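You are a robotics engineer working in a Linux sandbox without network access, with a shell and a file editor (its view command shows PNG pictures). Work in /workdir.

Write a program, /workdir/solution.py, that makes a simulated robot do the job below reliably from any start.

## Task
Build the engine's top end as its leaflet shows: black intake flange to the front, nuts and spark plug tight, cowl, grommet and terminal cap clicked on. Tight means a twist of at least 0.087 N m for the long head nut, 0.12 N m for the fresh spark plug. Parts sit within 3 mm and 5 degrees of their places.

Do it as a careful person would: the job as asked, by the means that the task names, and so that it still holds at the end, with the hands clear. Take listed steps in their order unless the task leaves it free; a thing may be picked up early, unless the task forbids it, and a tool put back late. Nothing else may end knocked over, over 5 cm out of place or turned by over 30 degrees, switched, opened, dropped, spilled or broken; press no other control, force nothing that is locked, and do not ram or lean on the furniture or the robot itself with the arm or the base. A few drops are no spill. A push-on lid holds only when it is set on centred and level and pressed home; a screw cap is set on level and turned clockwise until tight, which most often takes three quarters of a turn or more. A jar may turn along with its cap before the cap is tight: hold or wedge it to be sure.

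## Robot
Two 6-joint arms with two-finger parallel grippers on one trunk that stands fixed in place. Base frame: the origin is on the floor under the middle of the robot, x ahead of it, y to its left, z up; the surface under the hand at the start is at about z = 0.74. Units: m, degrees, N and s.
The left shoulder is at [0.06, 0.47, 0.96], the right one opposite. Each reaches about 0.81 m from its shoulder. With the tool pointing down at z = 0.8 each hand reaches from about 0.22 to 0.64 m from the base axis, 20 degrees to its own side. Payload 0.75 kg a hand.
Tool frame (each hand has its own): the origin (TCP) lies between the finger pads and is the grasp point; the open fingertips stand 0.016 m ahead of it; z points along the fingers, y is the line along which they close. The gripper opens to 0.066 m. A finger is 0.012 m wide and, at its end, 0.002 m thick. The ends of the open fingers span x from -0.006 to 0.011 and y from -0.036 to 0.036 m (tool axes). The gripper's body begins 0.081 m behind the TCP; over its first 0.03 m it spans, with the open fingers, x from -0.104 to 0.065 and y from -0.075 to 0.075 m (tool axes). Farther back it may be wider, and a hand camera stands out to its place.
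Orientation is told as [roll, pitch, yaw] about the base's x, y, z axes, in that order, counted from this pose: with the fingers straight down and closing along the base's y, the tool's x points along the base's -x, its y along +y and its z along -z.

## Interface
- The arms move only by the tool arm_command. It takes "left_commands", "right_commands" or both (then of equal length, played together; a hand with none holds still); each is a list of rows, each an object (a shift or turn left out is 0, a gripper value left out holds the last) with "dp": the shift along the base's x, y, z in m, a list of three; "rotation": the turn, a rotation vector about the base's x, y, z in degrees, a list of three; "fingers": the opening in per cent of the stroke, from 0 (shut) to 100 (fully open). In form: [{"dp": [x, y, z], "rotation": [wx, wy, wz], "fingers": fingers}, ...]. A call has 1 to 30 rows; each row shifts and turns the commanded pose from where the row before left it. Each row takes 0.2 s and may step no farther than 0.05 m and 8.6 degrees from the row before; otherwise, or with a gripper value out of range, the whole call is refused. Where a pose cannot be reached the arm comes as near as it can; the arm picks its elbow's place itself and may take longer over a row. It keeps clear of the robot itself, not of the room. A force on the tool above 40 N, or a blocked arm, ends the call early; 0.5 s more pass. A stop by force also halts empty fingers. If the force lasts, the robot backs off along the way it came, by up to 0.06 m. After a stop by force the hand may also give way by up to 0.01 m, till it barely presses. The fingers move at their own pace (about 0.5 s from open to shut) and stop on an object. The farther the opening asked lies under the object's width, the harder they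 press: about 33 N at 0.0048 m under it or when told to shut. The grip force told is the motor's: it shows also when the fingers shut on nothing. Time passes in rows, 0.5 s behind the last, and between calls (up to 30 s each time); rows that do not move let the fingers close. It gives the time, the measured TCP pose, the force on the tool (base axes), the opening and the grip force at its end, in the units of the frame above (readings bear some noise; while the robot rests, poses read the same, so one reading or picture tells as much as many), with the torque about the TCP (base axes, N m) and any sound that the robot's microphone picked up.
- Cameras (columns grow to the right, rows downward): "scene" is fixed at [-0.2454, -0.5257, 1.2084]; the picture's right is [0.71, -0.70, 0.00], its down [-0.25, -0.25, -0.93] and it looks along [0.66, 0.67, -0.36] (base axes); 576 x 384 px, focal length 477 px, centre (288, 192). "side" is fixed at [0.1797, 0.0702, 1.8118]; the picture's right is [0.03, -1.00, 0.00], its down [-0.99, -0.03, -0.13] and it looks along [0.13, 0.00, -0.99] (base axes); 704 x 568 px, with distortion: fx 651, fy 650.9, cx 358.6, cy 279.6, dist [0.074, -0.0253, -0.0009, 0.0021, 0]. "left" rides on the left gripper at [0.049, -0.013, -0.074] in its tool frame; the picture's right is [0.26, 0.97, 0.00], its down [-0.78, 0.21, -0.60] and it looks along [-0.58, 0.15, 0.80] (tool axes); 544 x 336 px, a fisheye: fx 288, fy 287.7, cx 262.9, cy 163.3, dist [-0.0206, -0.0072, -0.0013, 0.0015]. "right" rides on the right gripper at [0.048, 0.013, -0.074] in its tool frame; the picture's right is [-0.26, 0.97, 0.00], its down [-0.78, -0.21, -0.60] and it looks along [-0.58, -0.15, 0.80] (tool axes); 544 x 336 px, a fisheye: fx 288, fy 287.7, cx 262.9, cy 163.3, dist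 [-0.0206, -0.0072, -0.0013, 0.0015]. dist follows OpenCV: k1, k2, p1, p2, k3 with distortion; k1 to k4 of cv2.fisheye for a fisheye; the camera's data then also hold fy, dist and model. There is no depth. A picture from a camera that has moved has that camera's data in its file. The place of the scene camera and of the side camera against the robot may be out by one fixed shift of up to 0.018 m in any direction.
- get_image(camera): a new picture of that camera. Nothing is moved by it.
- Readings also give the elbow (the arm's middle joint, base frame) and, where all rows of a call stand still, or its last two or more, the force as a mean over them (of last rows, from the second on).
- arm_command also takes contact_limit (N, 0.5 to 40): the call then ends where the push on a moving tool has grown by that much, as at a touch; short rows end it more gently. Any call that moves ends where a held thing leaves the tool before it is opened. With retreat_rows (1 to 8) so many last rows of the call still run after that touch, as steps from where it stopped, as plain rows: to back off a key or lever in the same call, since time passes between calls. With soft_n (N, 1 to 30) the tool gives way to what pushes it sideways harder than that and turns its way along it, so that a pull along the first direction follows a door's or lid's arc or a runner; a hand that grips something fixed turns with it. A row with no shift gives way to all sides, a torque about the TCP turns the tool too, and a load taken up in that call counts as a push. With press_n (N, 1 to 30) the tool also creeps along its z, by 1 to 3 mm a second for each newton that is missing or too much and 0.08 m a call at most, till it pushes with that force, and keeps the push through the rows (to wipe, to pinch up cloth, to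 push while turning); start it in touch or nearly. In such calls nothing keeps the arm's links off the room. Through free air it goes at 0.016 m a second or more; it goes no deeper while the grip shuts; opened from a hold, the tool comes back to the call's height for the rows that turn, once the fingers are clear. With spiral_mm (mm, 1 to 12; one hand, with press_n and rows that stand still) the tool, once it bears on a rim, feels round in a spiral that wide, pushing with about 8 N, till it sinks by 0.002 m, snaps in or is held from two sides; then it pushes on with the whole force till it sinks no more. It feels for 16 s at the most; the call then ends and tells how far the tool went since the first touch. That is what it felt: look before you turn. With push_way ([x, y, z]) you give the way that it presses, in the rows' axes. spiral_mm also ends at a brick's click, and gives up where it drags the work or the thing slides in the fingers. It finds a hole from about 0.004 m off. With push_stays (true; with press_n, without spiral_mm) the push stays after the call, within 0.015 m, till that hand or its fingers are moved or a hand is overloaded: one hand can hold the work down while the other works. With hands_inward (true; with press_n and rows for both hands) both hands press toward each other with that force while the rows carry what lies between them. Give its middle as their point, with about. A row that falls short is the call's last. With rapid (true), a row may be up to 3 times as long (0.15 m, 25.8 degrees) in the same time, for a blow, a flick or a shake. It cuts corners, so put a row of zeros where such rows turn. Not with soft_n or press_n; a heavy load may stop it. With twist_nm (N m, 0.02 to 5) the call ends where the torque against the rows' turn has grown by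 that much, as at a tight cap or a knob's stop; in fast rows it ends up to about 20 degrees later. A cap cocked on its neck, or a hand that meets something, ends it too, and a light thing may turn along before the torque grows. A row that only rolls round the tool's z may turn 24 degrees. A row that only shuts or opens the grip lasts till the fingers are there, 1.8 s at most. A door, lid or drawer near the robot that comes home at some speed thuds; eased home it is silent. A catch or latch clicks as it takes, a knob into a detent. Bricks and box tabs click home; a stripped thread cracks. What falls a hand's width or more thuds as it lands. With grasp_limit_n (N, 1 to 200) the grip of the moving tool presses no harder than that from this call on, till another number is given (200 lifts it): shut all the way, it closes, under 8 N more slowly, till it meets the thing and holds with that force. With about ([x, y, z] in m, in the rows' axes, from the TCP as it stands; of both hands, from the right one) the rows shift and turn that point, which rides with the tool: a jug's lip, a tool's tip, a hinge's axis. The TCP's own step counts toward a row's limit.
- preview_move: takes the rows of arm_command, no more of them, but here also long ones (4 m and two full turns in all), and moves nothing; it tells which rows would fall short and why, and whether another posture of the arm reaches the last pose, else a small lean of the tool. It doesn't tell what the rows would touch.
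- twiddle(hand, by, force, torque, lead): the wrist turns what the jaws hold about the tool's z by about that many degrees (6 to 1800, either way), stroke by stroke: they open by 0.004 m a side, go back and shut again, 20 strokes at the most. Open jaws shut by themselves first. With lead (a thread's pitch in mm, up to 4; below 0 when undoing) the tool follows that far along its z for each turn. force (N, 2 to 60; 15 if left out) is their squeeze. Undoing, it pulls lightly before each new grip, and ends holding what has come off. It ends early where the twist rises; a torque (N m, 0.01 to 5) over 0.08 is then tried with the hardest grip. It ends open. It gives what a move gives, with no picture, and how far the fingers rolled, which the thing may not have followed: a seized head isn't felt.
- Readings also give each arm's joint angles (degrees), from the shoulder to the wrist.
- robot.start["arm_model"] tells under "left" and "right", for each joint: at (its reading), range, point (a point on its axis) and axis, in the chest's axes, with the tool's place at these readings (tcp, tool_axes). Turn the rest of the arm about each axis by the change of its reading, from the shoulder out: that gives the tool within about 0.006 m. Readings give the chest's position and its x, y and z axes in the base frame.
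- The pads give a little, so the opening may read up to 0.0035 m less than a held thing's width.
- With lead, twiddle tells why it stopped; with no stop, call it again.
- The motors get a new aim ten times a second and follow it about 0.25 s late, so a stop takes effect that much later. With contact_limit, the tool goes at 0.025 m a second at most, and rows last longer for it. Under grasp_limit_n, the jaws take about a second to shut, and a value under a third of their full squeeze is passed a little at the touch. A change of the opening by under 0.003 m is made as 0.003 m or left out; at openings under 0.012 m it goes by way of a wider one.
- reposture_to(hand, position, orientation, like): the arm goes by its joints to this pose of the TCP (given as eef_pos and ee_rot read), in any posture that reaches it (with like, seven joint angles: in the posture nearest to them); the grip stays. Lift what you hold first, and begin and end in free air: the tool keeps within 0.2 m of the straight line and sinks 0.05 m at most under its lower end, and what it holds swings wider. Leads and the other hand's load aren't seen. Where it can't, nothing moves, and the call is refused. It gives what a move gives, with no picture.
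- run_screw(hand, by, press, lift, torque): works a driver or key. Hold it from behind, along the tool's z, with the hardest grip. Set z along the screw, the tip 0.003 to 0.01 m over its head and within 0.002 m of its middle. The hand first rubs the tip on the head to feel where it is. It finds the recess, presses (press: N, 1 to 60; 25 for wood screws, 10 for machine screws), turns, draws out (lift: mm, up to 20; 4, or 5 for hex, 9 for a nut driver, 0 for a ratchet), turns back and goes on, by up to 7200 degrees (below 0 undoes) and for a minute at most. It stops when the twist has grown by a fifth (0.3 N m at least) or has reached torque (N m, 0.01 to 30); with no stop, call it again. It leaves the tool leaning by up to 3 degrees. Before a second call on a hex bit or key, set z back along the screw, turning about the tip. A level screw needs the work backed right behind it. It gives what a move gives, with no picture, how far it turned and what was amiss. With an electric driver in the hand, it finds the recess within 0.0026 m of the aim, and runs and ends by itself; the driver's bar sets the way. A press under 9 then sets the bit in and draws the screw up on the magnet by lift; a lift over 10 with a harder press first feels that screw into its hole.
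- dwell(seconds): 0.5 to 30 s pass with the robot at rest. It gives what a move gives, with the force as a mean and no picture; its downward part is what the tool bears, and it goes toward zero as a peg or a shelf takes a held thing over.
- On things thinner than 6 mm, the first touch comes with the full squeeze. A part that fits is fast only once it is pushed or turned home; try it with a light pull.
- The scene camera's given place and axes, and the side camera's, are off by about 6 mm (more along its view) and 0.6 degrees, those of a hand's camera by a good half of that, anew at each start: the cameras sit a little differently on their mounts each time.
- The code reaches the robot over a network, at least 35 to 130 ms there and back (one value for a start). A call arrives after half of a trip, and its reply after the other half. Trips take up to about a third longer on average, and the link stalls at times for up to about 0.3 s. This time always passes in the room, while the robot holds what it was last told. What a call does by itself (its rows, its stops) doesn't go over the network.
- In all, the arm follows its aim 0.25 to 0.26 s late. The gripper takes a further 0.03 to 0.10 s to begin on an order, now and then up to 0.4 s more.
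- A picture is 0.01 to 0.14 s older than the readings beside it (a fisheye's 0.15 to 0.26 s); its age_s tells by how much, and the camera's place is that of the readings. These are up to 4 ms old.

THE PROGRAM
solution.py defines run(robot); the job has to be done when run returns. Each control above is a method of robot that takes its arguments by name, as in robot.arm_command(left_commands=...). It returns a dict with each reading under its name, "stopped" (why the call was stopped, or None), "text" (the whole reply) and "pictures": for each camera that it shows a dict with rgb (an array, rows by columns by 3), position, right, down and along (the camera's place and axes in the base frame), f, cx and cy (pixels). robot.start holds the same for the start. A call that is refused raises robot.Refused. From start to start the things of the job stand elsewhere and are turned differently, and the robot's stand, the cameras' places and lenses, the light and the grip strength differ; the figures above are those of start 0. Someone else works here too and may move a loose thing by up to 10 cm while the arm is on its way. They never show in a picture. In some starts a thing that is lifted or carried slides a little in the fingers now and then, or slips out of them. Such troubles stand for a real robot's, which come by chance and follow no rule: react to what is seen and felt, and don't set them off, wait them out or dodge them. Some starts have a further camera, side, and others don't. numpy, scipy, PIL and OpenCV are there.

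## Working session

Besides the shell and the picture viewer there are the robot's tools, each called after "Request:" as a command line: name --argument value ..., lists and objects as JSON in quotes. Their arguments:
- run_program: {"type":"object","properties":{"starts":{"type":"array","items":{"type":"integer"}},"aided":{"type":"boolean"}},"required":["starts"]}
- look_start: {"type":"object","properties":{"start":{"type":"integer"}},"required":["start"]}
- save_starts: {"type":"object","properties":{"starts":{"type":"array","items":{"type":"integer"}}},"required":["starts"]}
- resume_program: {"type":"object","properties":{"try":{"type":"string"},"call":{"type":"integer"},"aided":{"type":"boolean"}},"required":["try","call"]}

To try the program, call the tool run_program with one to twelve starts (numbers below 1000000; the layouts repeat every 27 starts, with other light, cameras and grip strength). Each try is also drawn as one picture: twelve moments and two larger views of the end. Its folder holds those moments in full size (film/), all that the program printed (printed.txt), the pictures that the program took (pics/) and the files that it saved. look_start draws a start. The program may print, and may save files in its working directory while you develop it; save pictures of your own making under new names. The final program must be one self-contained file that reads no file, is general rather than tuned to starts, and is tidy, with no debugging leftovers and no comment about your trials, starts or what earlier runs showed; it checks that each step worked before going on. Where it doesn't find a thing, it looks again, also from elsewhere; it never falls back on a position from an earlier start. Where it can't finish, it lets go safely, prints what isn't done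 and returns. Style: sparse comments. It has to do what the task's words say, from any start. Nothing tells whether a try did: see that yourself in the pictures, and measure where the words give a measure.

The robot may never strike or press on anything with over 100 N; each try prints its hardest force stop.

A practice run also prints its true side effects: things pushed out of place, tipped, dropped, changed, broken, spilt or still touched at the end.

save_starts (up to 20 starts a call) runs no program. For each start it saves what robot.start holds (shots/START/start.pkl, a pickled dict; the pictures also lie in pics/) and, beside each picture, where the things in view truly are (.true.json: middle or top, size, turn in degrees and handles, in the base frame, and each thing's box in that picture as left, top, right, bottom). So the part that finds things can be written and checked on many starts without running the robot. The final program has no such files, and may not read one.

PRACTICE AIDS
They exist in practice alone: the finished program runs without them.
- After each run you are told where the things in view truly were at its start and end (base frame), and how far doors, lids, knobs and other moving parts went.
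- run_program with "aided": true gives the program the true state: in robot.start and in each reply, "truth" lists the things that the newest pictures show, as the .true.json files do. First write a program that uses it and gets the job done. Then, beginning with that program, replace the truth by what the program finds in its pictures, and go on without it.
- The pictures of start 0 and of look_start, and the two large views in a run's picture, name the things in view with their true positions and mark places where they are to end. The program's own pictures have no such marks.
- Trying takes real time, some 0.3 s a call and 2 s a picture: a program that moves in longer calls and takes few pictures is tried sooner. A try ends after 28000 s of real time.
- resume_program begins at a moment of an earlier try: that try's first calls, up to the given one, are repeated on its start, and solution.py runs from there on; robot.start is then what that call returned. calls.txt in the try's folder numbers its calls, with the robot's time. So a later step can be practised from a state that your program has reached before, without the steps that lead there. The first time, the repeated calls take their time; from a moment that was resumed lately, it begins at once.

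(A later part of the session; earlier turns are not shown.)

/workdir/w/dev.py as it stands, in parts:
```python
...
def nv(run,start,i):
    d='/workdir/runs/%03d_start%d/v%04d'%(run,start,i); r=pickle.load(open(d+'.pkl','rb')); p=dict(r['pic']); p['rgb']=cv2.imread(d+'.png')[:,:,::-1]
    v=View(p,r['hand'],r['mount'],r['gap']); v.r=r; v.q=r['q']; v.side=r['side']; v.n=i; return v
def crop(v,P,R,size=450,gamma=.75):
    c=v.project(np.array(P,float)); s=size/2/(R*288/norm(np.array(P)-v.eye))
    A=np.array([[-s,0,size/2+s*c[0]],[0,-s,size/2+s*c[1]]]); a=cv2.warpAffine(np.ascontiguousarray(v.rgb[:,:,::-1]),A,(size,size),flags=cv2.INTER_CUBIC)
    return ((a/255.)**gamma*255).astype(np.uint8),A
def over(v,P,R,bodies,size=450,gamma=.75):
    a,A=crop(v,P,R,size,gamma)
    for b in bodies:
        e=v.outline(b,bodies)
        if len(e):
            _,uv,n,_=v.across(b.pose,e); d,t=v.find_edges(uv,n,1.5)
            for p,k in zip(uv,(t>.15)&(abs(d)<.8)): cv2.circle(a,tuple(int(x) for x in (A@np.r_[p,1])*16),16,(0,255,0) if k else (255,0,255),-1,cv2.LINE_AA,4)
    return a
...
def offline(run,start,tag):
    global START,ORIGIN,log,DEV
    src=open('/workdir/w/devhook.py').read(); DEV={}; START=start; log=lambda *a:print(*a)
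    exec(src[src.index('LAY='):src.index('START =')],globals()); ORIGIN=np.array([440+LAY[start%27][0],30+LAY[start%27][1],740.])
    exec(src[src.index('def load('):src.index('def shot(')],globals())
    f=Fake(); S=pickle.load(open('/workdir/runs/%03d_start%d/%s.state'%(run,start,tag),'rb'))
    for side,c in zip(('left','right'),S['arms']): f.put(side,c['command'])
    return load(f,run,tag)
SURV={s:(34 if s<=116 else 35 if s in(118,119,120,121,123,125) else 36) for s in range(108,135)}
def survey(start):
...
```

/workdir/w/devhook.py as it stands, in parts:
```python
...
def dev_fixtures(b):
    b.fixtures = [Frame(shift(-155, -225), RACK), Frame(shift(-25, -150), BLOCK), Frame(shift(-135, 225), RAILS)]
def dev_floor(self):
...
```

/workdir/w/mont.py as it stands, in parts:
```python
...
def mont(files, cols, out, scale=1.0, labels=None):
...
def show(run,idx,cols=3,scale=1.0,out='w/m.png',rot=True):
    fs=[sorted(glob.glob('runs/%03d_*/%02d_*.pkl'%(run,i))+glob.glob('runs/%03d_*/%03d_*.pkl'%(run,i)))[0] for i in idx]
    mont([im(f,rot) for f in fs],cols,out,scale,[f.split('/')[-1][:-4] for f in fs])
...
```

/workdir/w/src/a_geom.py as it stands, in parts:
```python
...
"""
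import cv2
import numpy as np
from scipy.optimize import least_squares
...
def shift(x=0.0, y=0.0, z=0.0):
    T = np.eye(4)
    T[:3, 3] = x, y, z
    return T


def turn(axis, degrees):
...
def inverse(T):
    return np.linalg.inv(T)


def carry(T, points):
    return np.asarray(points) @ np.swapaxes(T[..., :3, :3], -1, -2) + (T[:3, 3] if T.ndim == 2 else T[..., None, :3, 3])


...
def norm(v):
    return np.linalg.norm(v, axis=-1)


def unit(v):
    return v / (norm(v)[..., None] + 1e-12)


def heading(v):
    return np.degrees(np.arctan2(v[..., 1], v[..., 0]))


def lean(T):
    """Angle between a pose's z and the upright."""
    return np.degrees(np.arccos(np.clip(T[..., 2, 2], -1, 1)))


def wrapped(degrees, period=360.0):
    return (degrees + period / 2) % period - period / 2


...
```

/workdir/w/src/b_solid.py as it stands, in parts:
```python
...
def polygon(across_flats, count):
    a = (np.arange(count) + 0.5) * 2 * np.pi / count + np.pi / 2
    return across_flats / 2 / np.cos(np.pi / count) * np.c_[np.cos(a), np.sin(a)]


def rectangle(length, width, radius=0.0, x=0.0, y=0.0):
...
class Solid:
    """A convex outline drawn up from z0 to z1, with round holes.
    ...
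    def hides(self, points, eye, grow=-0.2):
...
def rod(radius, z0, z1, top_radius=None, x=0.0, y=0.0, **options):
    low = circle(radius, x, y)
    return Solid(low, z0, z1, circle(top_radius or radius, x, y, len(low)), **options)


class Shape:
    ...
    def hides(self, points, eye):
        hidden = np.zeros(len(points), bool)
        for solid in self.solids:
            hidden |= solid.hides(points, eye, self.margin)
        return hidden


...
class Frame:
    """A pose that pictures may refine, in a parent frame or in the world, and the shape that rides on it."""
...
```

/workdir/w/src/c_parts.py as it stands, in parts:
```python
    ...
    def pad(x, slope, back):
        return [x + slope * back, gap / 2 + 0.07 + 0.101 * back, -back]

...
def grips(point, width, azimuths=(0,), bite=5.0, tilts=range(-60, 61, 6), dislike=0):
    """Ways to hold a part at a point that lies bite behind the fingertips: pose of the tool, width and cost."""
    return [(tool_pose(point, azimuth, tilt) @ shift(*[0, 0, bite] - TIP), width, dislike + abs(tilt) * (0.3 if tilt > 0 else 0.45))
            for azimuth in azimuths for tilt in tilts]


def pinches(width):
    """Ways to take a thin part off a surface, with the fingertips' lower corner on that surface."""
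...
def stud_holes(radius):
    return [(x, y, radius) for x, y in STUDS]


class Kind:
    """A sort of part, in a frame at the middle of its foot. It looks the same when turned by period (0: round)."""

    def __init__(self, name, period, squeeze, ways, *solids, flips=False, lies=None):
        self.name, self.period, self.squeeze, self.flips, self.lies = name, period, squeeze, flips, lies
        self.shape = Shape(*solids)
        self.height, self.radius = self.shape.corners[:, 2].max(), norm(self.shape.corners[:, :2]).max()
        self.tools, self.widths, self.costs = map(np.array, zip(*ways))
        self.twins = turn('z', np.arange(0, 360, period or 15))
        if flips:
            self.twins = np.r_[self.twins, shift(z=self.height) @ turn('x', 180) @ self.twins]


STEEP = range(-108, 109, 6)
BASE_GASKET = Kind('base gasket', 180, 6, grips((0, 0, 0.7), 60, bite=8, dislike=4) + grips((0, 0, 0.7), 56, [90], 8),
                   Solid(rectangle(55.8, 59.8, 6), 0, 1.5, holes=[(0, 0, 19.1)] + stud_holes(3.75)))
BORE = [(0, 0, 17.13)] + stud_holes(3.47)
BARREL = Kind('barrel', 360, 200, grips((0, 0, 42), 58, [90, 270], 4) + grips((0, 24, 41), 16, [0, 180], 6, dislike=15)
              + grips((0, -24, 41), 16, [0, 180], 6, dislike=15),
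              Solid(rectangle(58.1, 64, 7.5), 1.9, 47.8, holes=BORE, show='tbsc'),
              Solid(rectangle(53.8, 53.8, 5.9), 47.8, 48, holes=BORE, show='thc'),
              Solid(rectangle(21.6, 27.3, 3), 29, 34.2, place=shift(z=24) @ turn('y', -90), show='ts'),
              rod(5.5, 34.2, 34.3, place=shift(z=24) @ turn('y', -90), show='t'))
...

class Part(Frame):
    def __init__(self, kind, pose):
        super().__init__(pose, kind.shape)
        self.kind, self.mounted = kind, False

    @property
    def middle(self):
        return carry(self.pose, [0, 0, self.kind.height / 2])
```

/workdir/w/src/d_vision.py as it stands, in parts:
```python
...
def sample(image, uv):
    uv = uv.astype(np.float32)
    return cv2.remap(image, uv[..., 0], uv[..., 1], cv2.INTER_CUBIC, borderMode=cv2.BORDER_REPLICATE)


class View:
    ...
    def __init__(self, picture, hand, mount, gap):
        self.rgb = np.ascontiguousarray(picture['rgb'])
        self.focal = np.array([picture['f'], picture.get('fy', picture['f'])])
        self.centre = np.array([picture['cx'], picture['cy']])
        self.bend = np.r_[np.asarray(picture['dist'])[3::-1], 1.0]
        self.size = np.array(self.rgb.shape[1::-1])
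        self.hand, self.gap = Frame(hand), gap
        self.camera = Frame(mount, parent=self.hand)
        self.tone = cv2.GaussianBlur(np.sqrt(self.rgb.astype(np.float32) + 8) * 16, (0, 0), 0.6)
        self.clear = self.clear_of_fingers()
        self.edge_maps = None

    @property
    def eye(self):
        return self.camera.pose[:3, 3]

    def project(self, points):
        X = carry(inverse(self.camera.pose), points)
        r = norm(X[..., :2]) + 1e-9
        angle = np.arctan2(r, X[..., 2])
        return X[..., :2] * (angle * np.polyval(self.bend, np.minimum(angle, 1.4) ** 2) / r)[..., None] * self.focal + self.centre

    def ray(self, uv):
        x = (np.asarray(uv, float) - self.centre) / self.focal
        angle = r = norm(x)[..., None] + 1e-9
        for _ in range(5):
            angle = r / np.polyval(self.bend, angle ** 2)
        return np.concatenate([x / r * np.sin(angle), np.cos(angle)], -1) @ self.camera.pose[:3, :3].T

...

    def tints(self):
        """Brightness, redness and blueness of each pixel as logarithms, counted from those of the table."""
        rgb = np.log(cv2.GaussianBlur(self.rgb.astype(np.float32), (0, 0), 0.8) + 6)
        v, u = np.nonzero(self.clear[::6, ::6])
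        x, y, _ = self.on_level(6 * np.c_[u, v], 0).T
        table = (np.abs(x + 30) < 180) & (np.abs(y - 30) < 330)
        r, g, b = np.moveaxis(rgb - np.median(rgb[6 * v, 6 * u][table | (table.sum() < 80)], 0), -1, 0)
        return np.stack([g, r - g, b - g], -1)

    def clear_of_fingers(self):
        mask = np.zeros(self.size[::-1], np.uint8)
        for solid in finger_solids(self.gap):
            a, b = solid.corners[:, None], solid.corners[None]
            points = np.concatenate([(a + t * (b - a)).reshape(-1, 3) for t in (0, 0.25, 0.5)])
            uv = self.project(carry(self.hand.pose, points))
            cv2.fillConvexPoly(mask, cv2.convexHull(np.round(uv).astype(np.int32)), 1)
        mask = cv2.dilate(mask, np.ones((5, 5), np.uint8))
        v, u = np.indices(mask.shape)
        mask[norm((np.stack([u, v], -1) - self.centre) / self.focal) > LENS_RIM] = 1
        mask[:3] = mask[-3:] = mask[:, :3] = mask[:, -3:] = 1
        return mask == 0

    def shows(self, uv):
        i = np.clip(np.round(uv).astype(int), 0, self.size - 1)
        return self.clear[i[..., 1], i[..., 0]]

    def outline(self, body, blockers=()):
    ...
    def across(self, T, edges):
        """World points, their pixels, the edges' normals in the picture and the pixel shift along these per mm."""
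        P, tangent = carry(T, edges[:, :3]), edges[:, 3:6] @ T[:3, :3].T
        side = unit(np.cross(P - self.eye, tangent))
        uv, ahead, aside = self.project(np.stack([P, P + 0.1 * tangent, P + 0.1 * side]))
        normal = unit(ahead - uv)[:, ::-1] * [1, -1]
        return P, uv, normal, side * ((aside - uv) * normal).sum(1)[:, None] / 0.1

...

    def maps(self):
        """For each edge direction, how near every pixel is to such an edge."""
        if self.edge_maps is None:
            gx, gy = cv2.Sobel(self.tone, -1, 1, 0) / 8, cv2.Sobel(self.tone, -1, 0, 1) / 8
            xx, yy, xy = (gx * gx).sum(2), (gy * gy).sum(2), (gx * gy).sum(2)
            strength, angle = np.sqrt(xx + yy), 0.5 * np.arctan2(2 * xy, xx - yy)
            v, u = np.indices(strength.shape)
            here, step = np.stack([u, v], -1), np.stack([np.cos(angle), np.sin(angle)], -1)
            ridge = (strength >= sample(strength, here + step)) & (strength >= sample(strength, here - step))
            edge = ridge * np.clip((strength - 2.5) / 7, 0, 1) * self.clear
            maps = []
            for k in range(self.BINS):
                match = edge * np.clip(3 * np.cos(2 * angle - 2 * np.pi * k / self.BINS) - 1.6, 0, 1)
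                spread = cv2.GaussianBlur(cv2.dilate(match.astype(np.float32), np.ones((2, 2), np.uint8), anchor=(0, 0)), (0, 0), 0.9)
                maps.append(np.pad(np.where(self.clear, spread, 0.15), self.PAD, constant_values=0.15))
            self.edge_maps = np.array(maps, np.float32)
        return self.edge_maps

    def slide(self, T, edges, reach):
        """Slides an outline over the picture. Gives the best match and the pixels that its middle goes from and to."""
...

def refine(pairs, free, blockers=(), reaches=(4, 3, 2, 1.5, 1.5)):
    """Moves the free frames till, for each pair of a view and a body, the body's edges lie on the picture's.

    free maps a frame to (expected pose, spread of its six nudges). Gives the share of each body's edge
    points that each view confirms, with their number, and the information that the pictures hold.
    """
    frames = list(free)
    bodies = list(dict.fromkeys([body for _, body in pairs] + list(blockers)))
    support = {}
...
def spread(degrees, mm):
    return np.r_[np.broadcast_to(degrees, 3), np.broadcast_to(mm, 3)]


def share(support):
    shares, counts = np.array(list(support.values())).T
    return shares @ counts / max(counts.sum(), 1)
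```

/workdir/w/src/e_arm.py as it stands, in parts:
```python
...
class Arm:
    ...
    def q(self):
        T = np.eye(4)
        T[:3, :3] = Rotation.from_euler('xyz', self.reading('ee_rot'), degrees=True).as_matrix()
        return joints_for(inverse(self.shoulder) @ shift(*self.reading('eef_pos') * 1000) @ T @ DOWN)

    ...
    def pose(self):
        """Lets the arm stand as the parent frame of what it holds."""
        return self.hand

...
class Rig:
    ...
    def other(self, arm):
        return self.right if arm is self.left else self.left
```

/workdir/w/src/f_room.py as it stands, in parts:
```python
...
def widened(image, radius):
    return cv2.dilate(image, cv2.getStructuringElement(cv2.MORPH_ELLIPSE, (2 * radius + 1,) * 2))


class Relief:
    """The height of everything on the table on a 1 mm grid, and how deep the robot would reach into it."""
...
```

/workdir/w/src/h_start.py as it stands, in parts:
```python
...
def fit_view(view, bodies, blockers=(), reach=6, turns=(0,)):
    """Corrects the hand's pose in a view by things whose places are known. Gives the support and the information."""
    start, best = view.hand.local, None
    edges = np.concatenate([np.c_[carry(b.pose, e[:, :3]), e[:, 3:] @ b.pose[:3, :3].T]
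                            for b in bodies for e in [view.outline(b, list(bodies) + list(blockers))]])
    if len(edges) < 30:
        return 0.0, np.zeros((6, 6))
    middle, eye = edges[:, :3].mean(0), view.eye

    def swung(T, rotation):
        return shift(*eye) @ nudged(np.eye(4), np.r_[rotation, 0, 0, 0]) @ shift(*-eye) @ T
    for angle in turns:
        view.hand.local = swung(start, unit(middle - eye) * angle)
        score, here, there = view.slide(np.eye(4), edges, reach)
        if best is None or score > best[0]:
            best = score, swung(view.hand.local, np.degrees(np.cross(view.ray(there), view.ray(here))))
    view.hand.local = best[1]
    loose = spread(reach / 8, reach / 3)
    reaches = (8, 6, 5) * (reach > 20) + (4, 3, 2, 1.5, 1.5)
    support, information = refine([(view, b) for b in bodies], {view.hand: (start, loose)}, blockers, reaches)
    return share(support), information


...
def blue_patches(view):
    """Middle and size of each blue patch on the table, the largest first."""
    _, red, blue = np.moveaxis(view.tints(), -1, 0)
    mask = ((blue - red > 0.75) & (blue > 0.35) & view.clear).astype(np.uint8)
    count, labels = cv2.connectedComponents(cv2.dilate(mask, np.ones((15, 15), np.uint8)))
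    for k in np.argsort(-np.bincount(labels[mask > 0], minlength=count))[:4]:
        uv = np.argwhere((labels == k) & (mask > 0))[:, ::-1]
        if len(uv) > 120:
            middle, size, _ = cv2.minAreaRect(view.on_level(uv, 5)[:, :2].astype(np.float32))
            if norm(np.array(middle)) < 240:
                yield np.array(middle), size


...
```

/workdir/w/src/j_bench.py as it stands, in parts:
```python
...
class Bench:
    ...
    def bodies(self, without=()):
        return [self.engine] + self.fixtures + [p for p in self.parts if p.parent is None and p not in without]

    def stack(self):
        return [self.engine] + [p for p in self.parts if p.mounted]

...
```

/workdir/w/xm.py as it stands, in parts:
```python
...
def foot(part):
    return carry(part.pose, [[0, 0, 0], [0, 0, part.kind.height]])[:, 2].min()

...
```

View /workdir/w/m.png

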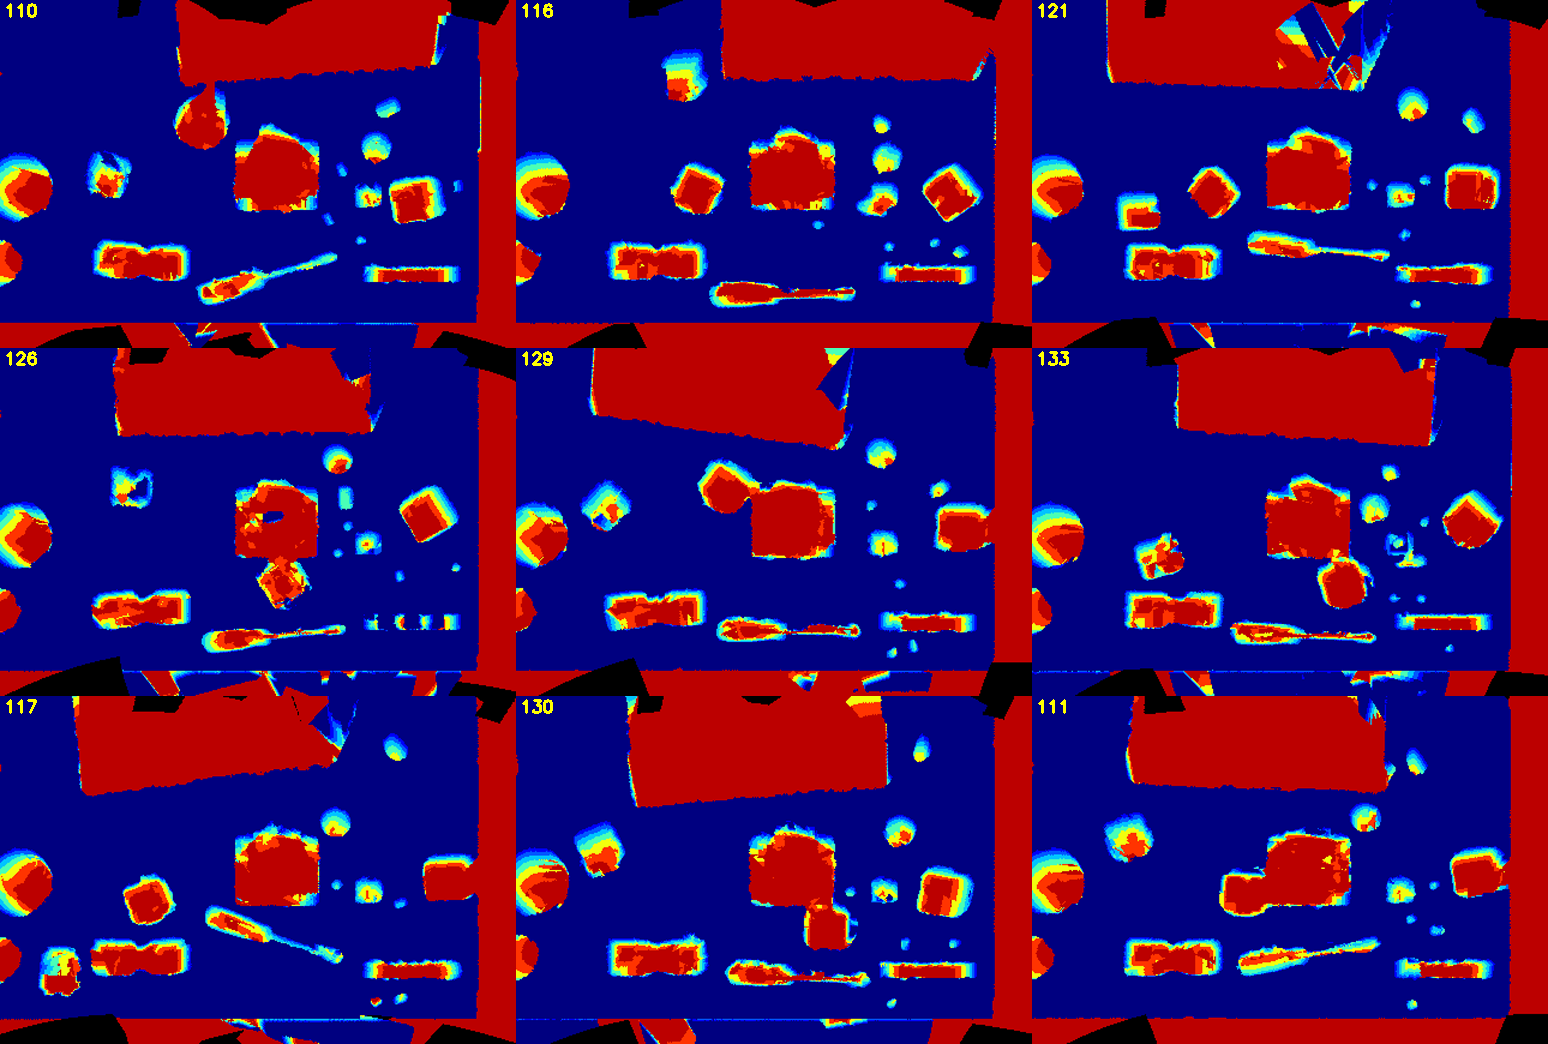

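```bash
cd /workdir; python - <<'E'
import re
p='w/src/a_geom.py'; s=open(p).read()
s=s.replace('import cv2\n','from functools import cached_property\n\nimport cv2\n'); open(p,'w').write(s)
p='w/src/d_vision.py'; s=open(p).read()
s=s.replace("        self.edge_maps = None\n","")
s=s.replace("    def tints(self):","    @cached_property\n    def tints(self):")
s=s.replace("    def clear_of_fingers(self):",'''    @cached_property
    def bare(self):
        """Where the picture shows the bare table: wide, smooth patches of its colour."""
        tone = cv2.GaussianBlur(self.tone, (0, 0), 0.9)
        slope = norm(np.concatenate([cv2.Sobel(tone, -1, 1, 0), cv2.Sobel(tone, -1, 0, 1)], -1)) / 8
        light, red, blue = np.moveaxis(self.tints, -1, 0)
        smooth = self.clear & (slope < max(2.2, 3 * np.median(slope[self.clear])))
        smooth &= (np.abs(red) < 0.2) & (np.abs(blue) < 0.25) & (light > -0.9)
        smooth = cv2.morphologyEx(smooth.astype(np.uint8), cv2.MORPH_OPEN, np.ones((5, 5), np.uint8))
        labels = cv2.connectedComponents(smooth, connectivity=4)[1]
        area = np.bincount(labels.ravel())
        table = (area > 1500) & (np.abs(np.bincount(labels.ravel(), (blue - red).ravel())) < 0.12 * area)
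        return cv2.dilate(table[labels] * smooth, np.ones((3, 3), np.uint8)) > 0

    def clear_of_fingers(self):''')
s=s.replace('''    def shows(self, uv):
        i = np.clip(np.round(uv).astype(int), 0, self.size - 1)
        return self.clear[i[..., 1], i[..., 0]]
''','''    def at(self, image, uv):
        i = np.clip(np.round(uv).astype(int), 0, self.size - 1)
        return image[i[..., 1], i[..., 0]]

    def shows(self, uv):
        return self.at(self.clear, uv)
''')
a=s.index("    def maps(self):"); b=s.index("def refine(")
s=s[:a]+'''    @cached_property
    def maps(self):
        """For each edge direction, how near every pixel is to such an edge, in per cent."""
        gx, gy = cv2.Sobel(self.tone, -1, 1, 0) / 8, cv2.Sobel(self.tone, -1, 0, 1) / 8
        xx, yy, xy = (gx * gx).sum(2), (gy * gy).sum(2), (gx * gy).sum(2)
        strength, angle = np.sqrt(xx + yy), 0.5 * np.arctan2(2 * xy, xx - yy)
        v, u = np.indices(strength.shape)
        here, step = np.stack([u, v], -1), np.stack([np.cos(angle), np.sin(angle)], -1)
        ridge = (strength >= sample(strength, here + step)) & (strength >= sample(strength, here - step))
        edge = ridge * np.clip((strength - 2.5) / 7, 0, 1) * self.clear
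        maps = []
        for k in range(self.BINS):
            match = edge * np.clip(3 * np.cos(2 * angle - 2 * np.pi * k / self.BINS) - 1.6, 0, 1)
            near = cv2.GaussianBlur(cv2.dilate(match.astype(np.float32), np.ones((2, 2), np.uint8), anchor=(0, 0)), (0, 0), 0.9)
            maps.append(np.pad(100 * np.where(self.clear, near, 0.15), self.PAD, constant_values=15))
        return np.array(maps).astype(np.uint8)

    def matches(self, T, edges, shifts):
        """How well an outline matches the picture at each of these shifts, in pixels."""
        _, uv, normal, _ = self.across(T, edges[::len(edges) // 160 + 1])
        k = np.round(np.arctan2(normal[:, 1], normal[:, 0]) / np.pi * self.BINS).astype(int) % self.BINS
        u, v = (np.clip(np.floor(uv).astype(int), 0, self.size - 1) + self.PAD).T
        du, dv = np.moveaxis(np.clip(np.round(shifts).astype(int), -self.PAD, self.PAD), -1, 0)
        _, rows, columns = self.maps.shape
        return self.maps.ravel()[((k * rows + v) * columns + u) + (dv * columns + du)[..., None]].mean(-1) / 100


def square_grid(reach, step=1.0):
    steps = step * np.arange(-int(reach / step), int(reach / step) + 1)
    return np.stack(np.meshgrid(steps, steps, indexing='ij'), -1)


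'''+s[b:]
open(p,'w').write(s)
p='w/src/h_start.py'; s=open(p).read()
s=s.replace("view.tints()","view.tints")
s=s.replace('''        score, here, there = view.slide(np.eye(4), edges, reach)
        if best is None or score > best[0]:
            best = score, swung(view.hand.local, np.degrees(np.cross(view.ray(there), view.ray(here))))
''','''        scores, here = view.matches(np.eye(4), edges, shifts), view.project(middle)
        if best is None or scores.max() > best[0]:
            there = here + shifts[scores.argmax()]
            best = scores.max(), swung(view.hand.local, np.degrees(np.cross(view.ray(there), view.ray(here))))
''').replace("middle, eye = edges[:, :3].mean(0), view.eye","middle, eye, shifts = edges[:, :3].mean(0), view.eye, square_grid(reach).reshape(-1, 2)")
open(p,'w').write(s)
E
cat > w/src/g_find.py <<'E'


# ---------------------------------------------------------------- finding things

CELL = 2
GROUND = np.stack(np.meshgrid(*[np.arange(c, c + n, CELL) for c, n in zip(Relief.CORNER, Relief.SIZE)], indexing='ij'), -1)


def footprints(views):
    """The cells of the table that the views show, and those of them where something stands."""
    seen, bare = np.zeros((2,) + GROUND.shape[:2])
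    for view in views:
        near = norm(GROUND - view.eye[:2]) < 330
        points = np.c_[GROUND[near], np.full(near.sum(), 3)]
        uv, weight = view.project(points), norm(points - view.eye) ** -2.0
        seen[near] += weight * view.shows(uv)
        bare[near] += weight * view.at(view.bare, uv)
    return seen > 0, (seen > 0) & (bare <= 0.35 * seen)


def covered(bodies, margin=0):
    mask = np.zeros(GROUND.shape[:2], np.uint8)
    for body in bodies:
        for solid in body.shape.solids:
            cells = (carry(body.pose, solid.corners)[:, :2] - Relief.CORNER) / CELL
            cv2.fillConvexPoly(mask, cv2.convexHull(np.round(cells[:, ::-1]).astype(np.int32)), 1)
    return widened(mask, margin // CELL) > 0


def nearest_views(views, point, count):
    views = [view for view in views if view.shows(view.project(point + np.r_[np.eye(3), -np.eye(3)] * 4)).all()]
    return sorted(views, key=lambda view: norm(view.eye - point))[:count]


def neighbours(bodies, point, reach=130):
    return [body for body in bodies if norm(body.pose[:2, 3] - point[:2]) < reach]


def slid(part, views, blockers, reach):
    """Slides a part over the table to where its edges match the views best. Gives that match."""
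    grid = square_grid(reach, 0.8 if reach < 9 else 1.2)
    total, count = np.zeros(grid.shape[:2], np.float32), 10
    for view in views:
        edges = view.outline(part, blockers)
        if len(edges) > 8:
            here, *moved = view.project(part.middle + [[0, 0, 0], [1, 0, 0], [0, 1, 0]])
            scores = view.matches(part.pose, edges, grid @ (moved - here)).astype(np.float32)
            total += len(edges) * (scores + cv2.dilate(scores, np.ones((3, 3), np.uint8))) / 2
            count += len(edges)
    part.local = shift(*grid.reshape(-1, 2)[total.argmax()]) @ part.local
    return total.max() / count


def fit(part, views, blockers, loose, reach=0, anchors=()):
    """Fits a resting part to the views. Gives the share of its edges that they confirm."""
    free = {view.hand: (view.hand.local, spread(0.12, 0.5)) for view in views}
    free[part] = part.local, loose
    pairs = dict.fromkeys((view, body) for view in views for body in [part, *anchors])
    support, _ = refine(pairs, free, blockers, (9, 7, 6, 5)[4 - reach:] + (4, 3, 2, 1.5, 1.5))
    return share({pair: value for pair, value in support.items() if pair[1] is part})


def tint_of(part, views):
    """The middling colour of a part, taken just inside its edges."""
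    tints = []
    for view in views:
        edges = view.outline(part)
        if len(edges):
            P = carry(part.pose, edges[:, :3])
            side = unit(np.cross(P - view.eye, edges[:, 3:] @ part.pose[:3, :3].T))
            P = np.r_[P + 1.5 * side, P - 1.5 * side]
            back = inverse(part.pose)
            inside = part.shape.hides(carry(back, P + 60 * unit(P - view.eye)), carry(back, view.eye))
            tints.append(view.at(view.tints, view.project(P[inside])))
    return np.median(np.concatenate(tints), 0) if tints else np.zeros(3)


def candidates(kind, views, ground, bodies):
    """Every way that a thing of this kind could rest on these cells, the best match first."""
    found, reach = [], min(7 + kind.radius / 5, 14)
    half = int(max(kind.radius, kind.height) / CELL) + 2
    i, j = -Relief.CORNER // CELL
    for rest in kind.rests:
        part = Part(kind, rest)
        outline = covered([part])[i - half:i + half + 1, j - half:j + half + 1].astype(np.float32)
        cover = cv2.filter2D(ground.astype(np.float32), -1, outline / outline.sum(), borderType=cv2.BORDER_CONSTANT)
        spots = cover > 0.5
        points, cover = GROUND[spots], cv2.GaussianBlur(cover, (0, 0), 2)[spots]
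        while len(points):
            point = points[cover.argmax()]
            part = Part(kind, shift(*point) @ rest)
            score = slid(part, nearest_views(views, part.middle, 3), [], reach)
            found.append((score, part))
            rest_of = (np.abs(points - point).max(1) > 1.3 * reach) & ((cover > cover.max() - 0.1) | (norm(points - point) > 0.8 * half * CELL))
            points, cover = points[rest_of], cover[rest_of]
    return [part for _, part in sorted(found, key=lambda f: -f[0])]


def detect(kind, views, ground, bodies, count=1):
    """The best so many things of this kind that stand on these cells, each with the share of its edges that show."""
    fitted, hands = [], [view.hand.local for view in views]
    for part in candidates(kind, views, ground, bodies):
        if sum(norm(part.middle - other.middle) < 8 for _, other in fitted) < 4:
            seen_by = nearest_views(views, part.middle, 4)
            support = fit(part, seen_by, neighbours(bodies, part.middle), spread([2, 2, 5], [3, 3, 1]))
            part.tint = tint_of(part, seen_by)
            fitted.append((support, part))
            for view, hand in zip(views, hands):
                view.hand.local = hand
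        if len(fitted) >= 6 + 5 * count:
            break
    best = []
    for support, part in sorted(fitted, key=lambda f: -f[0]):
        if all(norm((part.middle - other.middle)[:2]) > kind.radius for _, other in best):
            best.append((support, part))
    return best[:count + 1]
E
python - <<'E'
p='/workdir/w/src/c_parts.py'; s=open(p).read()
a=s.index("class Kind:"); b=s.index("STEEP =")
s=s[:a]+'''class Kind:
    """A sort of thing, in a frame at the middle of its foot. It looks the same when turned by period (0: round)."""

    def __init__(self, name, period, *solids, squeeze=200, ways=(), flips=False, lies=None, levels=(0,)):
        self.name, self.period, self.squeeze, self.flips, self.lies = name, period, squeeze, flips, lies
        self.shape = Shape(*solids)
        self.height, self.radius = self.shape.corners[:, 2].max(), norm(self.shape.corners[:, :2]).max()
        if ways:
            self.tools, self.widths, self.costs = map(np.array, zip(*ways))
        self.twins = turn('z', np.arange(0, 360, period or 15))
        if flips:
            self.twins = np.r_[self.twins, shift(z=self.height) @ turn('x', 180) @ self.twins]
        yaws = np.arange(0, period or 1, min(20, 300 / self.radius))
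        self.rests = [shift(z=z) @ turn('z', yaw) for z in levels for yaw in yaws]
        if lies:
            self.rests += [self.lying(yaw) for yaw in range(0, 180 if flips else 360, 12)]

    def lying(self, yaw):
        return shift(z=self.lies) @ turn('z', yaw) @ turn('y', 90) @ turn('z', 30) @ shift(z=-self.height / 2)


'''+s[b:]
a=s.index("BASE_GASKET = "); b=s.index("class Part(Frame)")
s=s[:a]+'''RIB = 15.0
BORE = [(0, 0, 17.13)] + stud_holes(3.47)
INTAKE = shift(z=24) @ turn('y', -90)

BASE_GASKET = Kind(
    'base gasket', 180,
    Solid(rectangle(55.8, 59.8, 6), 0, 1.5, holes=[(0, 0, 19.1)] + stud_holes(3.75)),
    ways=grips((0, 0, 0.7), 60, bite=8, dislike=4) + grips((0, 0, 0.7), 56, [90], 8), squeeze=6, levels=(0, RIB))
BARREL = Kind(
    'barrel', 360,
    Solid(rectangle(58.1, 64, 7.5), 1.9, 47.8, holes=BORE, show='tbsc'),
    Solid(rectangle(53.8, 53.8, 5.9), 47.8, 48, holes=BORE, show='thc'),
    Solid(rectangle(21.6, 27.3, 3), 29, 34.2, place=INTAKE, show='ts'), rod(5.5, 34.2, 34.3, place=INTAKE, show='t'),
    ways=grips((0, 0, 42), 58, [90, 270], 4) + grips((0, 24, 41), 16, [0, 180], 6, dislike=15)
    + grips((0, -24, 41), 16, [0, 180], 6, dislike=15))
COPPER_GASKET = Kind(
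    'copper gasket', 180,
    Solid(rectangle(53.9, 53.9, 6), 0, 1, holes=[(0, 0, 17.6)] + stud_holes(3.75)),
    ways=grips((0, 0, 0.5), 54, [0, 90], 8), squeeze=6, levels=(0, RIB))
HEAD = Kind(
    'head', 180,
    Solid(rectangle(58, 64, 7.2), 2.2, 13.8, holes=stud_holes(3.62), show='tbshc'), Solid(rectangle(54, 54, 6), 0, 2.2, show=''),
    rod(11.3, 13.8, 27.2, show='ts'), rod(8, 27.2, 27.25, holes=[(0, 0, 7.07)], show='hc'),
    ways=grips((0, 0, 22.5), 22, range(0, 180, 15), 4))
WASHER = Kind(
    'washer', 0,
    rod(6.95, 0, 1.6, holes=[(0, 0, 3.46)], show='th', pitch=1),
    ways=grips((0, 0, 0.8), 14, bite=4) + pinches(14), squeeze=12, flips=True, levels=(0, 6, RIB))
WASHER.rests += [shift(z=10.5) @ turn('z', yaw) @ turn('x', 42) for yaw in range(0, 360, 90)]
NUT = Kind(
    'nut', 60,
    Solid(polygon(10, 6), 0, 16, holes=[(0, 0, 2.97)], show='tbshc', pitch=1),
    ways=grips((0, 0, 11), 10, bite=3, tilts=STEEP) + grips((0, 0, 11), 11.5, [30], 3, STEEP, dislike=20), flips=True, lies=5.0)
PLUG = Kind(
    'spark plug', 60,
    rod(6.65, 0, 7.85, show='bs'), rod(8.95, 7.85, 11.9, show='bs'), Solid(polygon(18.9, 6), 11.9, 19, show='tbsc'),
    rod(7.35, 19, 25.8, 5.3, show='s'), rod(5.3, 25.8, 36.9, show='ts'), rod(2.85, 39, 45.1, show='ts'),
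    ways=grips((0, 0, 16.5), 19, bite=3, tilts=STEEP) + grips((0, 0, 32), 10.6, [0, 30], 4, STEEP, dislike=25), lies=9.5, levels=(4.5,))
COWL = Kind(
    'cowl', 180,
    Solid(rectangle(64.8, 70.9, 9.1), 0, 32.7, holes=[(0, 0, 14.7)], show='tbs'), rod(18.8, 32.7, 43, holes=[(0, 0, 14.7)], show='tshc'),
    *[Solid(rectangle(43.5, 3, y=y), 32.6, 32.7, show='t') for y in (-30.1, -24.05, 24.05, 30.1)],
    ways=grips((0, 0, 39.5), 37.6, range(0, 180, 15), 3))
GROMMET = Kind(
    'grommet', 0,
    rod(20.9, 6.6, 13.4, holes=[(0, 0, 11.7)], show='tbs'), rod(20.9, 13.4, 15, 18.3, holes=[(0, 0, 11.7)], show='th'),
    rod(14.5, 0, 6.6, holes=[(0, 0, 11.8)], show='bsh'),
    ways=grips((0, 0, 11), 41.8, bite=2.5), squeeze=10)
CAP = Kind(
    'terminal cap', 0,
    rod(8.7, 0, 30, show='bs'), rod(8.7, 30, 32.5, 6.4, show='tbs'), rod(8, 0, 0.1, holes=[(0, 0, 6)], show='hc'),
    ways=grips((0, 0, 23), 17.4, bite=4, tilts=STEEP), lies=8.7)

RACK = Kind('washer rack', 180, Solid(rectangle(24, 160), 0, 6, show='tsc'),
            *[Solid(rectangle(24, 8.4, y=y), 6, RIB, show='tsc') for y in (-66, -22, 22, 66)])
RAILS = Kind('gasket rails', 180, Solid(rectangle(40, 142), 0, 6, show='tsc'),
             *[Solid(rectangle(40, 8, y=y), 6, RIB, show='tsc') for y in (-60, -30, 30, 60)])
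BLOCK = Kind('plug block', 90, Solid(rectangle(34, 34), 0, 15.6, show='tbsc'))


'''+s[b:]
open(p,'w').write(s)
p='/workdir/w/devhook.py'; s=open(p).read()
s=s.replace("[Frame(shift(-155, -225), RACK), Frame(shift(-25, -150), BLOCK), Frame(shift(-135, 225), RAILS)]","[Part(RACK, shift(-155, -225)), Part(BLOCK, shift(-25, -150)), Part(RAILS, shift(-135, 225))]")
open(p,'w').write(s)
E
cat > w/u4.py <<'E'
exec(open('w/dev.py').read())
for s in map(int,sys.argv[1:]):
    b,V=survey(s); t=time.time(); seen,occ=footprints(V); truth=b.parts+b.fixtures
    x,y=np.moveaxis(GROUND,-1,0); occ&=(x>-222)&(y>-330)&(y<400)&~((x>160)&(y>-150)&(y<130))&(x<240)
    known=[b.engine]; print('==',s)
    for kind,n in ((BARREL,1),(COWL,1),(HEAD,1),(BASE_GASKET,1),(COPPER_GASKET,1),(GROMMET,1),(RAILS,1),(RACK,1),(BLOCK,1),(CAP,1),(PLUG,1),(NUT,4),(WASHER,4)):
        t=time.time(); on={RAILS:(BASE_GASKET,COPPER_GASKET),PLUG:(BLOCK,),WASHER:(RACK,)}.get(kind,())
        g=occ&~covered([k for k in known if getattr(k,'kind',0) not in on],4)
        R=detect(kind,V,g,known,n); out=''
        for i,(sup,p) in enumerate(R):
            tp=min([q for q in truth if q.kind is kind],key=lambda q:norm(q.middle-p.middle))
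            dy=wrapped(heading(p.pose[:,0])-heading(tp.pose[:,0]),kind.period or 1) if lean(tp.pose)<20 else lean(p.pose)-lean(tp.pose)
            out+=' | %.2f d%.1f a%.0f'%(sup,norm(tp.middle-p.middle),dy)+(' %s'%np.round(p.tint,1) if i in(0,n) else '')
            if i<n: known.append(p)
        print('%-13s %.1fs'%(kind.name,time.time()-t),out)
E
python w/u4.py 110 121
```

```text
== 110
barrel        8.3s  | 0.85 d1.6 a-180 [-0.2 -0.   0.1] | 0.35 d378.6 a-56 [-0.8  0.8  0.2]
cowl          3.5s  | 0.88 d0.9 a0 [-0.9  0.8  0.2] | 0.28 d254.4 a75 [-0.8 -0.   0.1]
head          3.0s  | 0.81 d1.5 a-0 [-0.1 -0.   0.1] | 0.35 d140.6 a-79 [-0.1 -0.2 -0.1]
base gasket   4.2s  | 0.95 d0.8 a1 [ 0.1 -0.5 -0.1] | 0.54 d80.3 a4 [-0.2  0.3 -0.2]
copper gasket 4.3s  | 0.91 d0.4 a0 [-0.2  0.3 -0.2] | 0.29 d490.9 a2 [-0.7 -0.1  0.1]
grommet       0.6s  | 0.90 d1.0 a-0 [-1.1 -0.   0.1] | 0.35 d177.0 a-0 [-0.9  0.2  0.1]
gasket rails  2.8s  | 0.48 d1.7 a-1 [-0.1  0.1 -0.1] | 0.38 d441.5 a0 [-0.2  0.1 -0. ]
washer rack   2.1s  | 0.72 d0.6 a-0 [-0.3  0.1 -0.1] | 0.41 d355.7 a2 [ 0.1 -0.1  0.1]
plug block    1.0s  | 0.81 d0.6 a0 [-0.5  0.1 -0.1] | 0.45 d292.0 a17 [-0.7  0.   0. ]
terminal cap  4.8s  | 0.84 d1.3 a-1 [-0.4  0.4 -0.5] | 0.45 d419.4 a-1 [-0.8  0.   0. ]
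spark plug    5.4s  | 0.66 d0.3 a2 [-0.1 -0.   0.1] | 0.40 d224.2 a13 [ 0.1 -0.1  0.1]
nut           6.0s  | 0.73 d1.1 a-1 [-0.4  0.1 -0.4] | 0.72 d0.8 a-2 | 0.72 d0.9 a-4 | 0.67 d0.6 a1 | 0.51 d84.6 a-2 [-0.3 -0.   0. ]
washer        3.0s  | 1.00 d0.4 a0 [ 0.2 -0.1  0.2] | 0.95 d346.6 a0 | 0.95 d0.5 a0 | 0.94 d344.3 a-0 | 0.93 d345.5 a0 [ 0.1 -0.1  0.1]
== 121
barrel        10.5s  | 0.72 d1.8 a-0 [-0.2 -0.   0.1] | 0.32 d422.7 a-49 [-0.7  0.8  0.2]
cowl          6.6s  | 0.82 d2.1 a0 [-0.8  0.8  0.2] | 0.24 d478.9 a2 [-0.1  0.1 -0.1]
head          5.8s  | 0.82 d1.3 a-0 [ 0.1 -0.1  0.1] | 0.44 d82.2 a-4 [-0.1 -0.2 -0.1]
base gasket   7.6s  | 0.89 d1.2 a-0 [ 0.1 -0.5 -0.1] | 0.54 d85.3 a-1 [-0.2  0.2 -0.1]
copper gasket 6.7s  | 0.95 d0.6 a90 [-0.2  0.3 -0.2]
grommet       0.7s  | 0.96 d2.4 a-0 [-1.1  0.   0. ] | 0.28 d298.0 a0 [-0.3  0.1 -0.1]
gasket rails  5.8s  | 0.50 d6.6 a-1 [-0.1  0.1 -0.1] | 0.37 d442.0 a0 [-0.2  0.1 -0. ]
washer rack   4.6s  | 0.70 d0.3 a-0 [-0.3  0.1 -0.1] | 0.35 d592.5 a-3 [ 0.1 -0.1  0.1]
plug block    1.5s  | 0.73 d0.8 a-0 [-0.4  0.1 -0.2] | 0.41 d232.0 a-6 [-0.6  0.   0. ]
terminal cap  9.0s  | 0.84 d0.7 a1 [-0.4  0.4 -0.4] | 0.47 d590.2 a-1 [-0.2 -0.   0.1]
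spark plug    10.0s  | 0.54 d0.5 a0 [-0.1 -0.   0.1] | 0.36 d370.5 a-16 [ 0.  -0.1  0.1]
nut           8.3s  | 0.69 d0.7 a0 [-0.2  0.1 -0.2] | 0.58 d0.4 a-5 | 0.54 d1.0 a0 | 0.48 d446.9 a20 | 0.47 d0.7 a10 [-0.4  0.1 -0.4]
washer        3.6s  | 1.00 d0.4 a0 [0.  0.  0.1] | 0.94 d0.6 a0 | 0.87 d500.8 a0 | 0.83 d535.3 a0 | 0.82 d544.0 a0 [ 0.2 -0.   0.1]
```

```bash
cd /workdir; cat > w/u5.py <<'E'
exec(open('w/dev.py').read())
ims=[]
for s in (110,113,121,126):
    b,V=survey(s); p=[p for p in b.parts if p.kind is BARREL][0]
    A=[nv(SURV[s],s,i) for i in range(2,46) if os.path.exists('runs/%03d_start%d/v%04d.png'%(SURV[s],s,i))]
    f=carry(p.pose,[-34,0,24]); n=-p.pose[:3,0]
    A=[v for v in A if v.shows(v.project(f))]; A.sort(key=lambda v:-unit(v.eye-f)@n/norm(v.eye-f))
    for v in A[:3]: ims.append(crop(v,p.middle,60,330)[0])
mont(ims,6,'w/m.png',.8)
E
python w/u5.py
```

```text
(no output)
```

View /workdir/w/m.png

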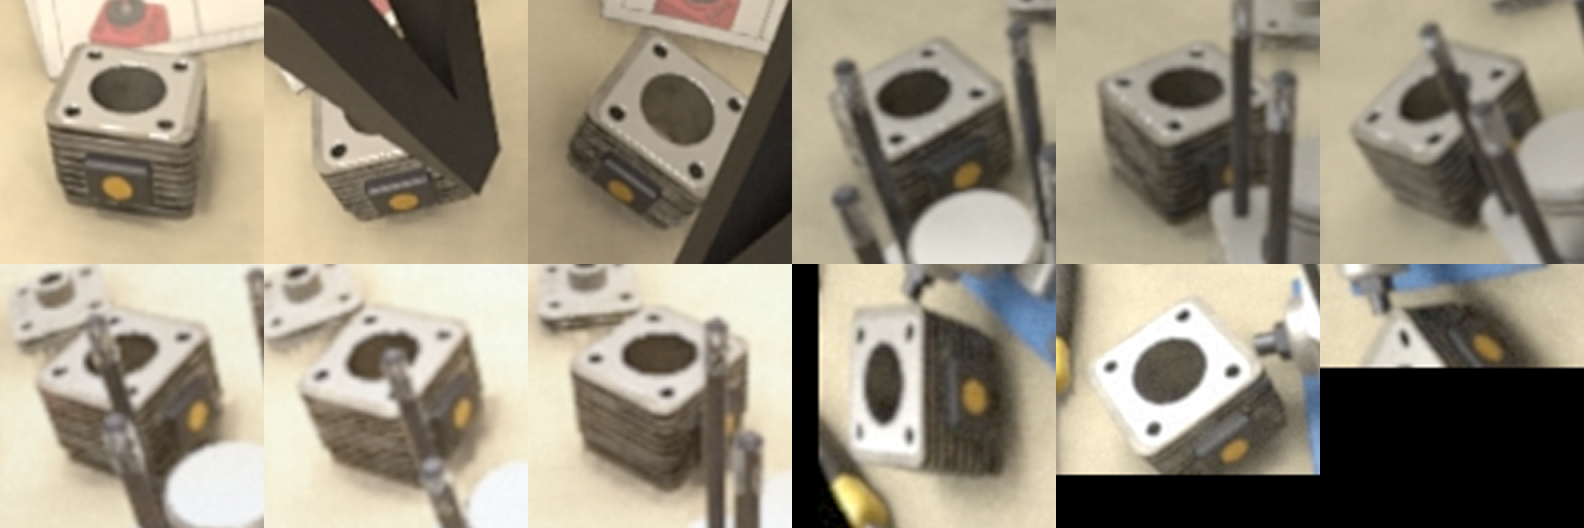

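```bash
cd /workdir; cat > w/u5.py <<'E'
exec(open('w/dev.py').read())
ims=[]
for s in (121,116):
    b,V=survey(s); B=b.bodies()
    for p in [b.fixtures[2],b.fixtures[0]]+[p for p in b.parts if p.kind is PLUG]:
        vs=nearest_views(V,p.middle,2)
        nb=neighbours(B,p.middle,90)
        for q in nb: print(q.kind.name,fit(q,vs,nb,spread(1,1)),q.pose[:3,3])
        for v in vs[:2 if p.kind is RAILS else 1]: ims.append(over(v,p.middle,p.kind.radius*1.1+p.kind.height*.5,nb,400))
mont(ims,4,'w/m.png',1)
E
python w/u5.py | grep -v -e nut -e washer\ [01]
```

```text
gasket rails 0.5726256983240223 [-134.46  225.34   -0.72]
base gasket 0.898876404494382 [-135.04  270.     14.41]
copper gasket 0.9508599508599509 [-135.05  185.02   15.35]
washer rack 0.714759535655058 [-155.21 -225.05    0.25]
plug block 0.6814516129032258 [ -25.05 -150.24   -0.41]
spark plug 0.5393258426966292 [ -25.16 -149.64    5.14]
gasket rails 0.546742209631728 [-134.82  225.44   -0.15]
base gasket 0.9495798319327731 [-135.1   270.14   14.6 ]
copper gasket 0.9223300970873787 [-135.21  180.06   15.34]
washer rack 0.7321428571428571 [-155.15 -224.81   -0.72]
plug block 0.8559670781893004 [ -24.98 -150.13   -0.16]
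grommet 0.9832402234636871 [  36.68 -155.48   -0.79]
spark plug 0.6326530612244898 [ -41.39 -110.61    8.47]
```

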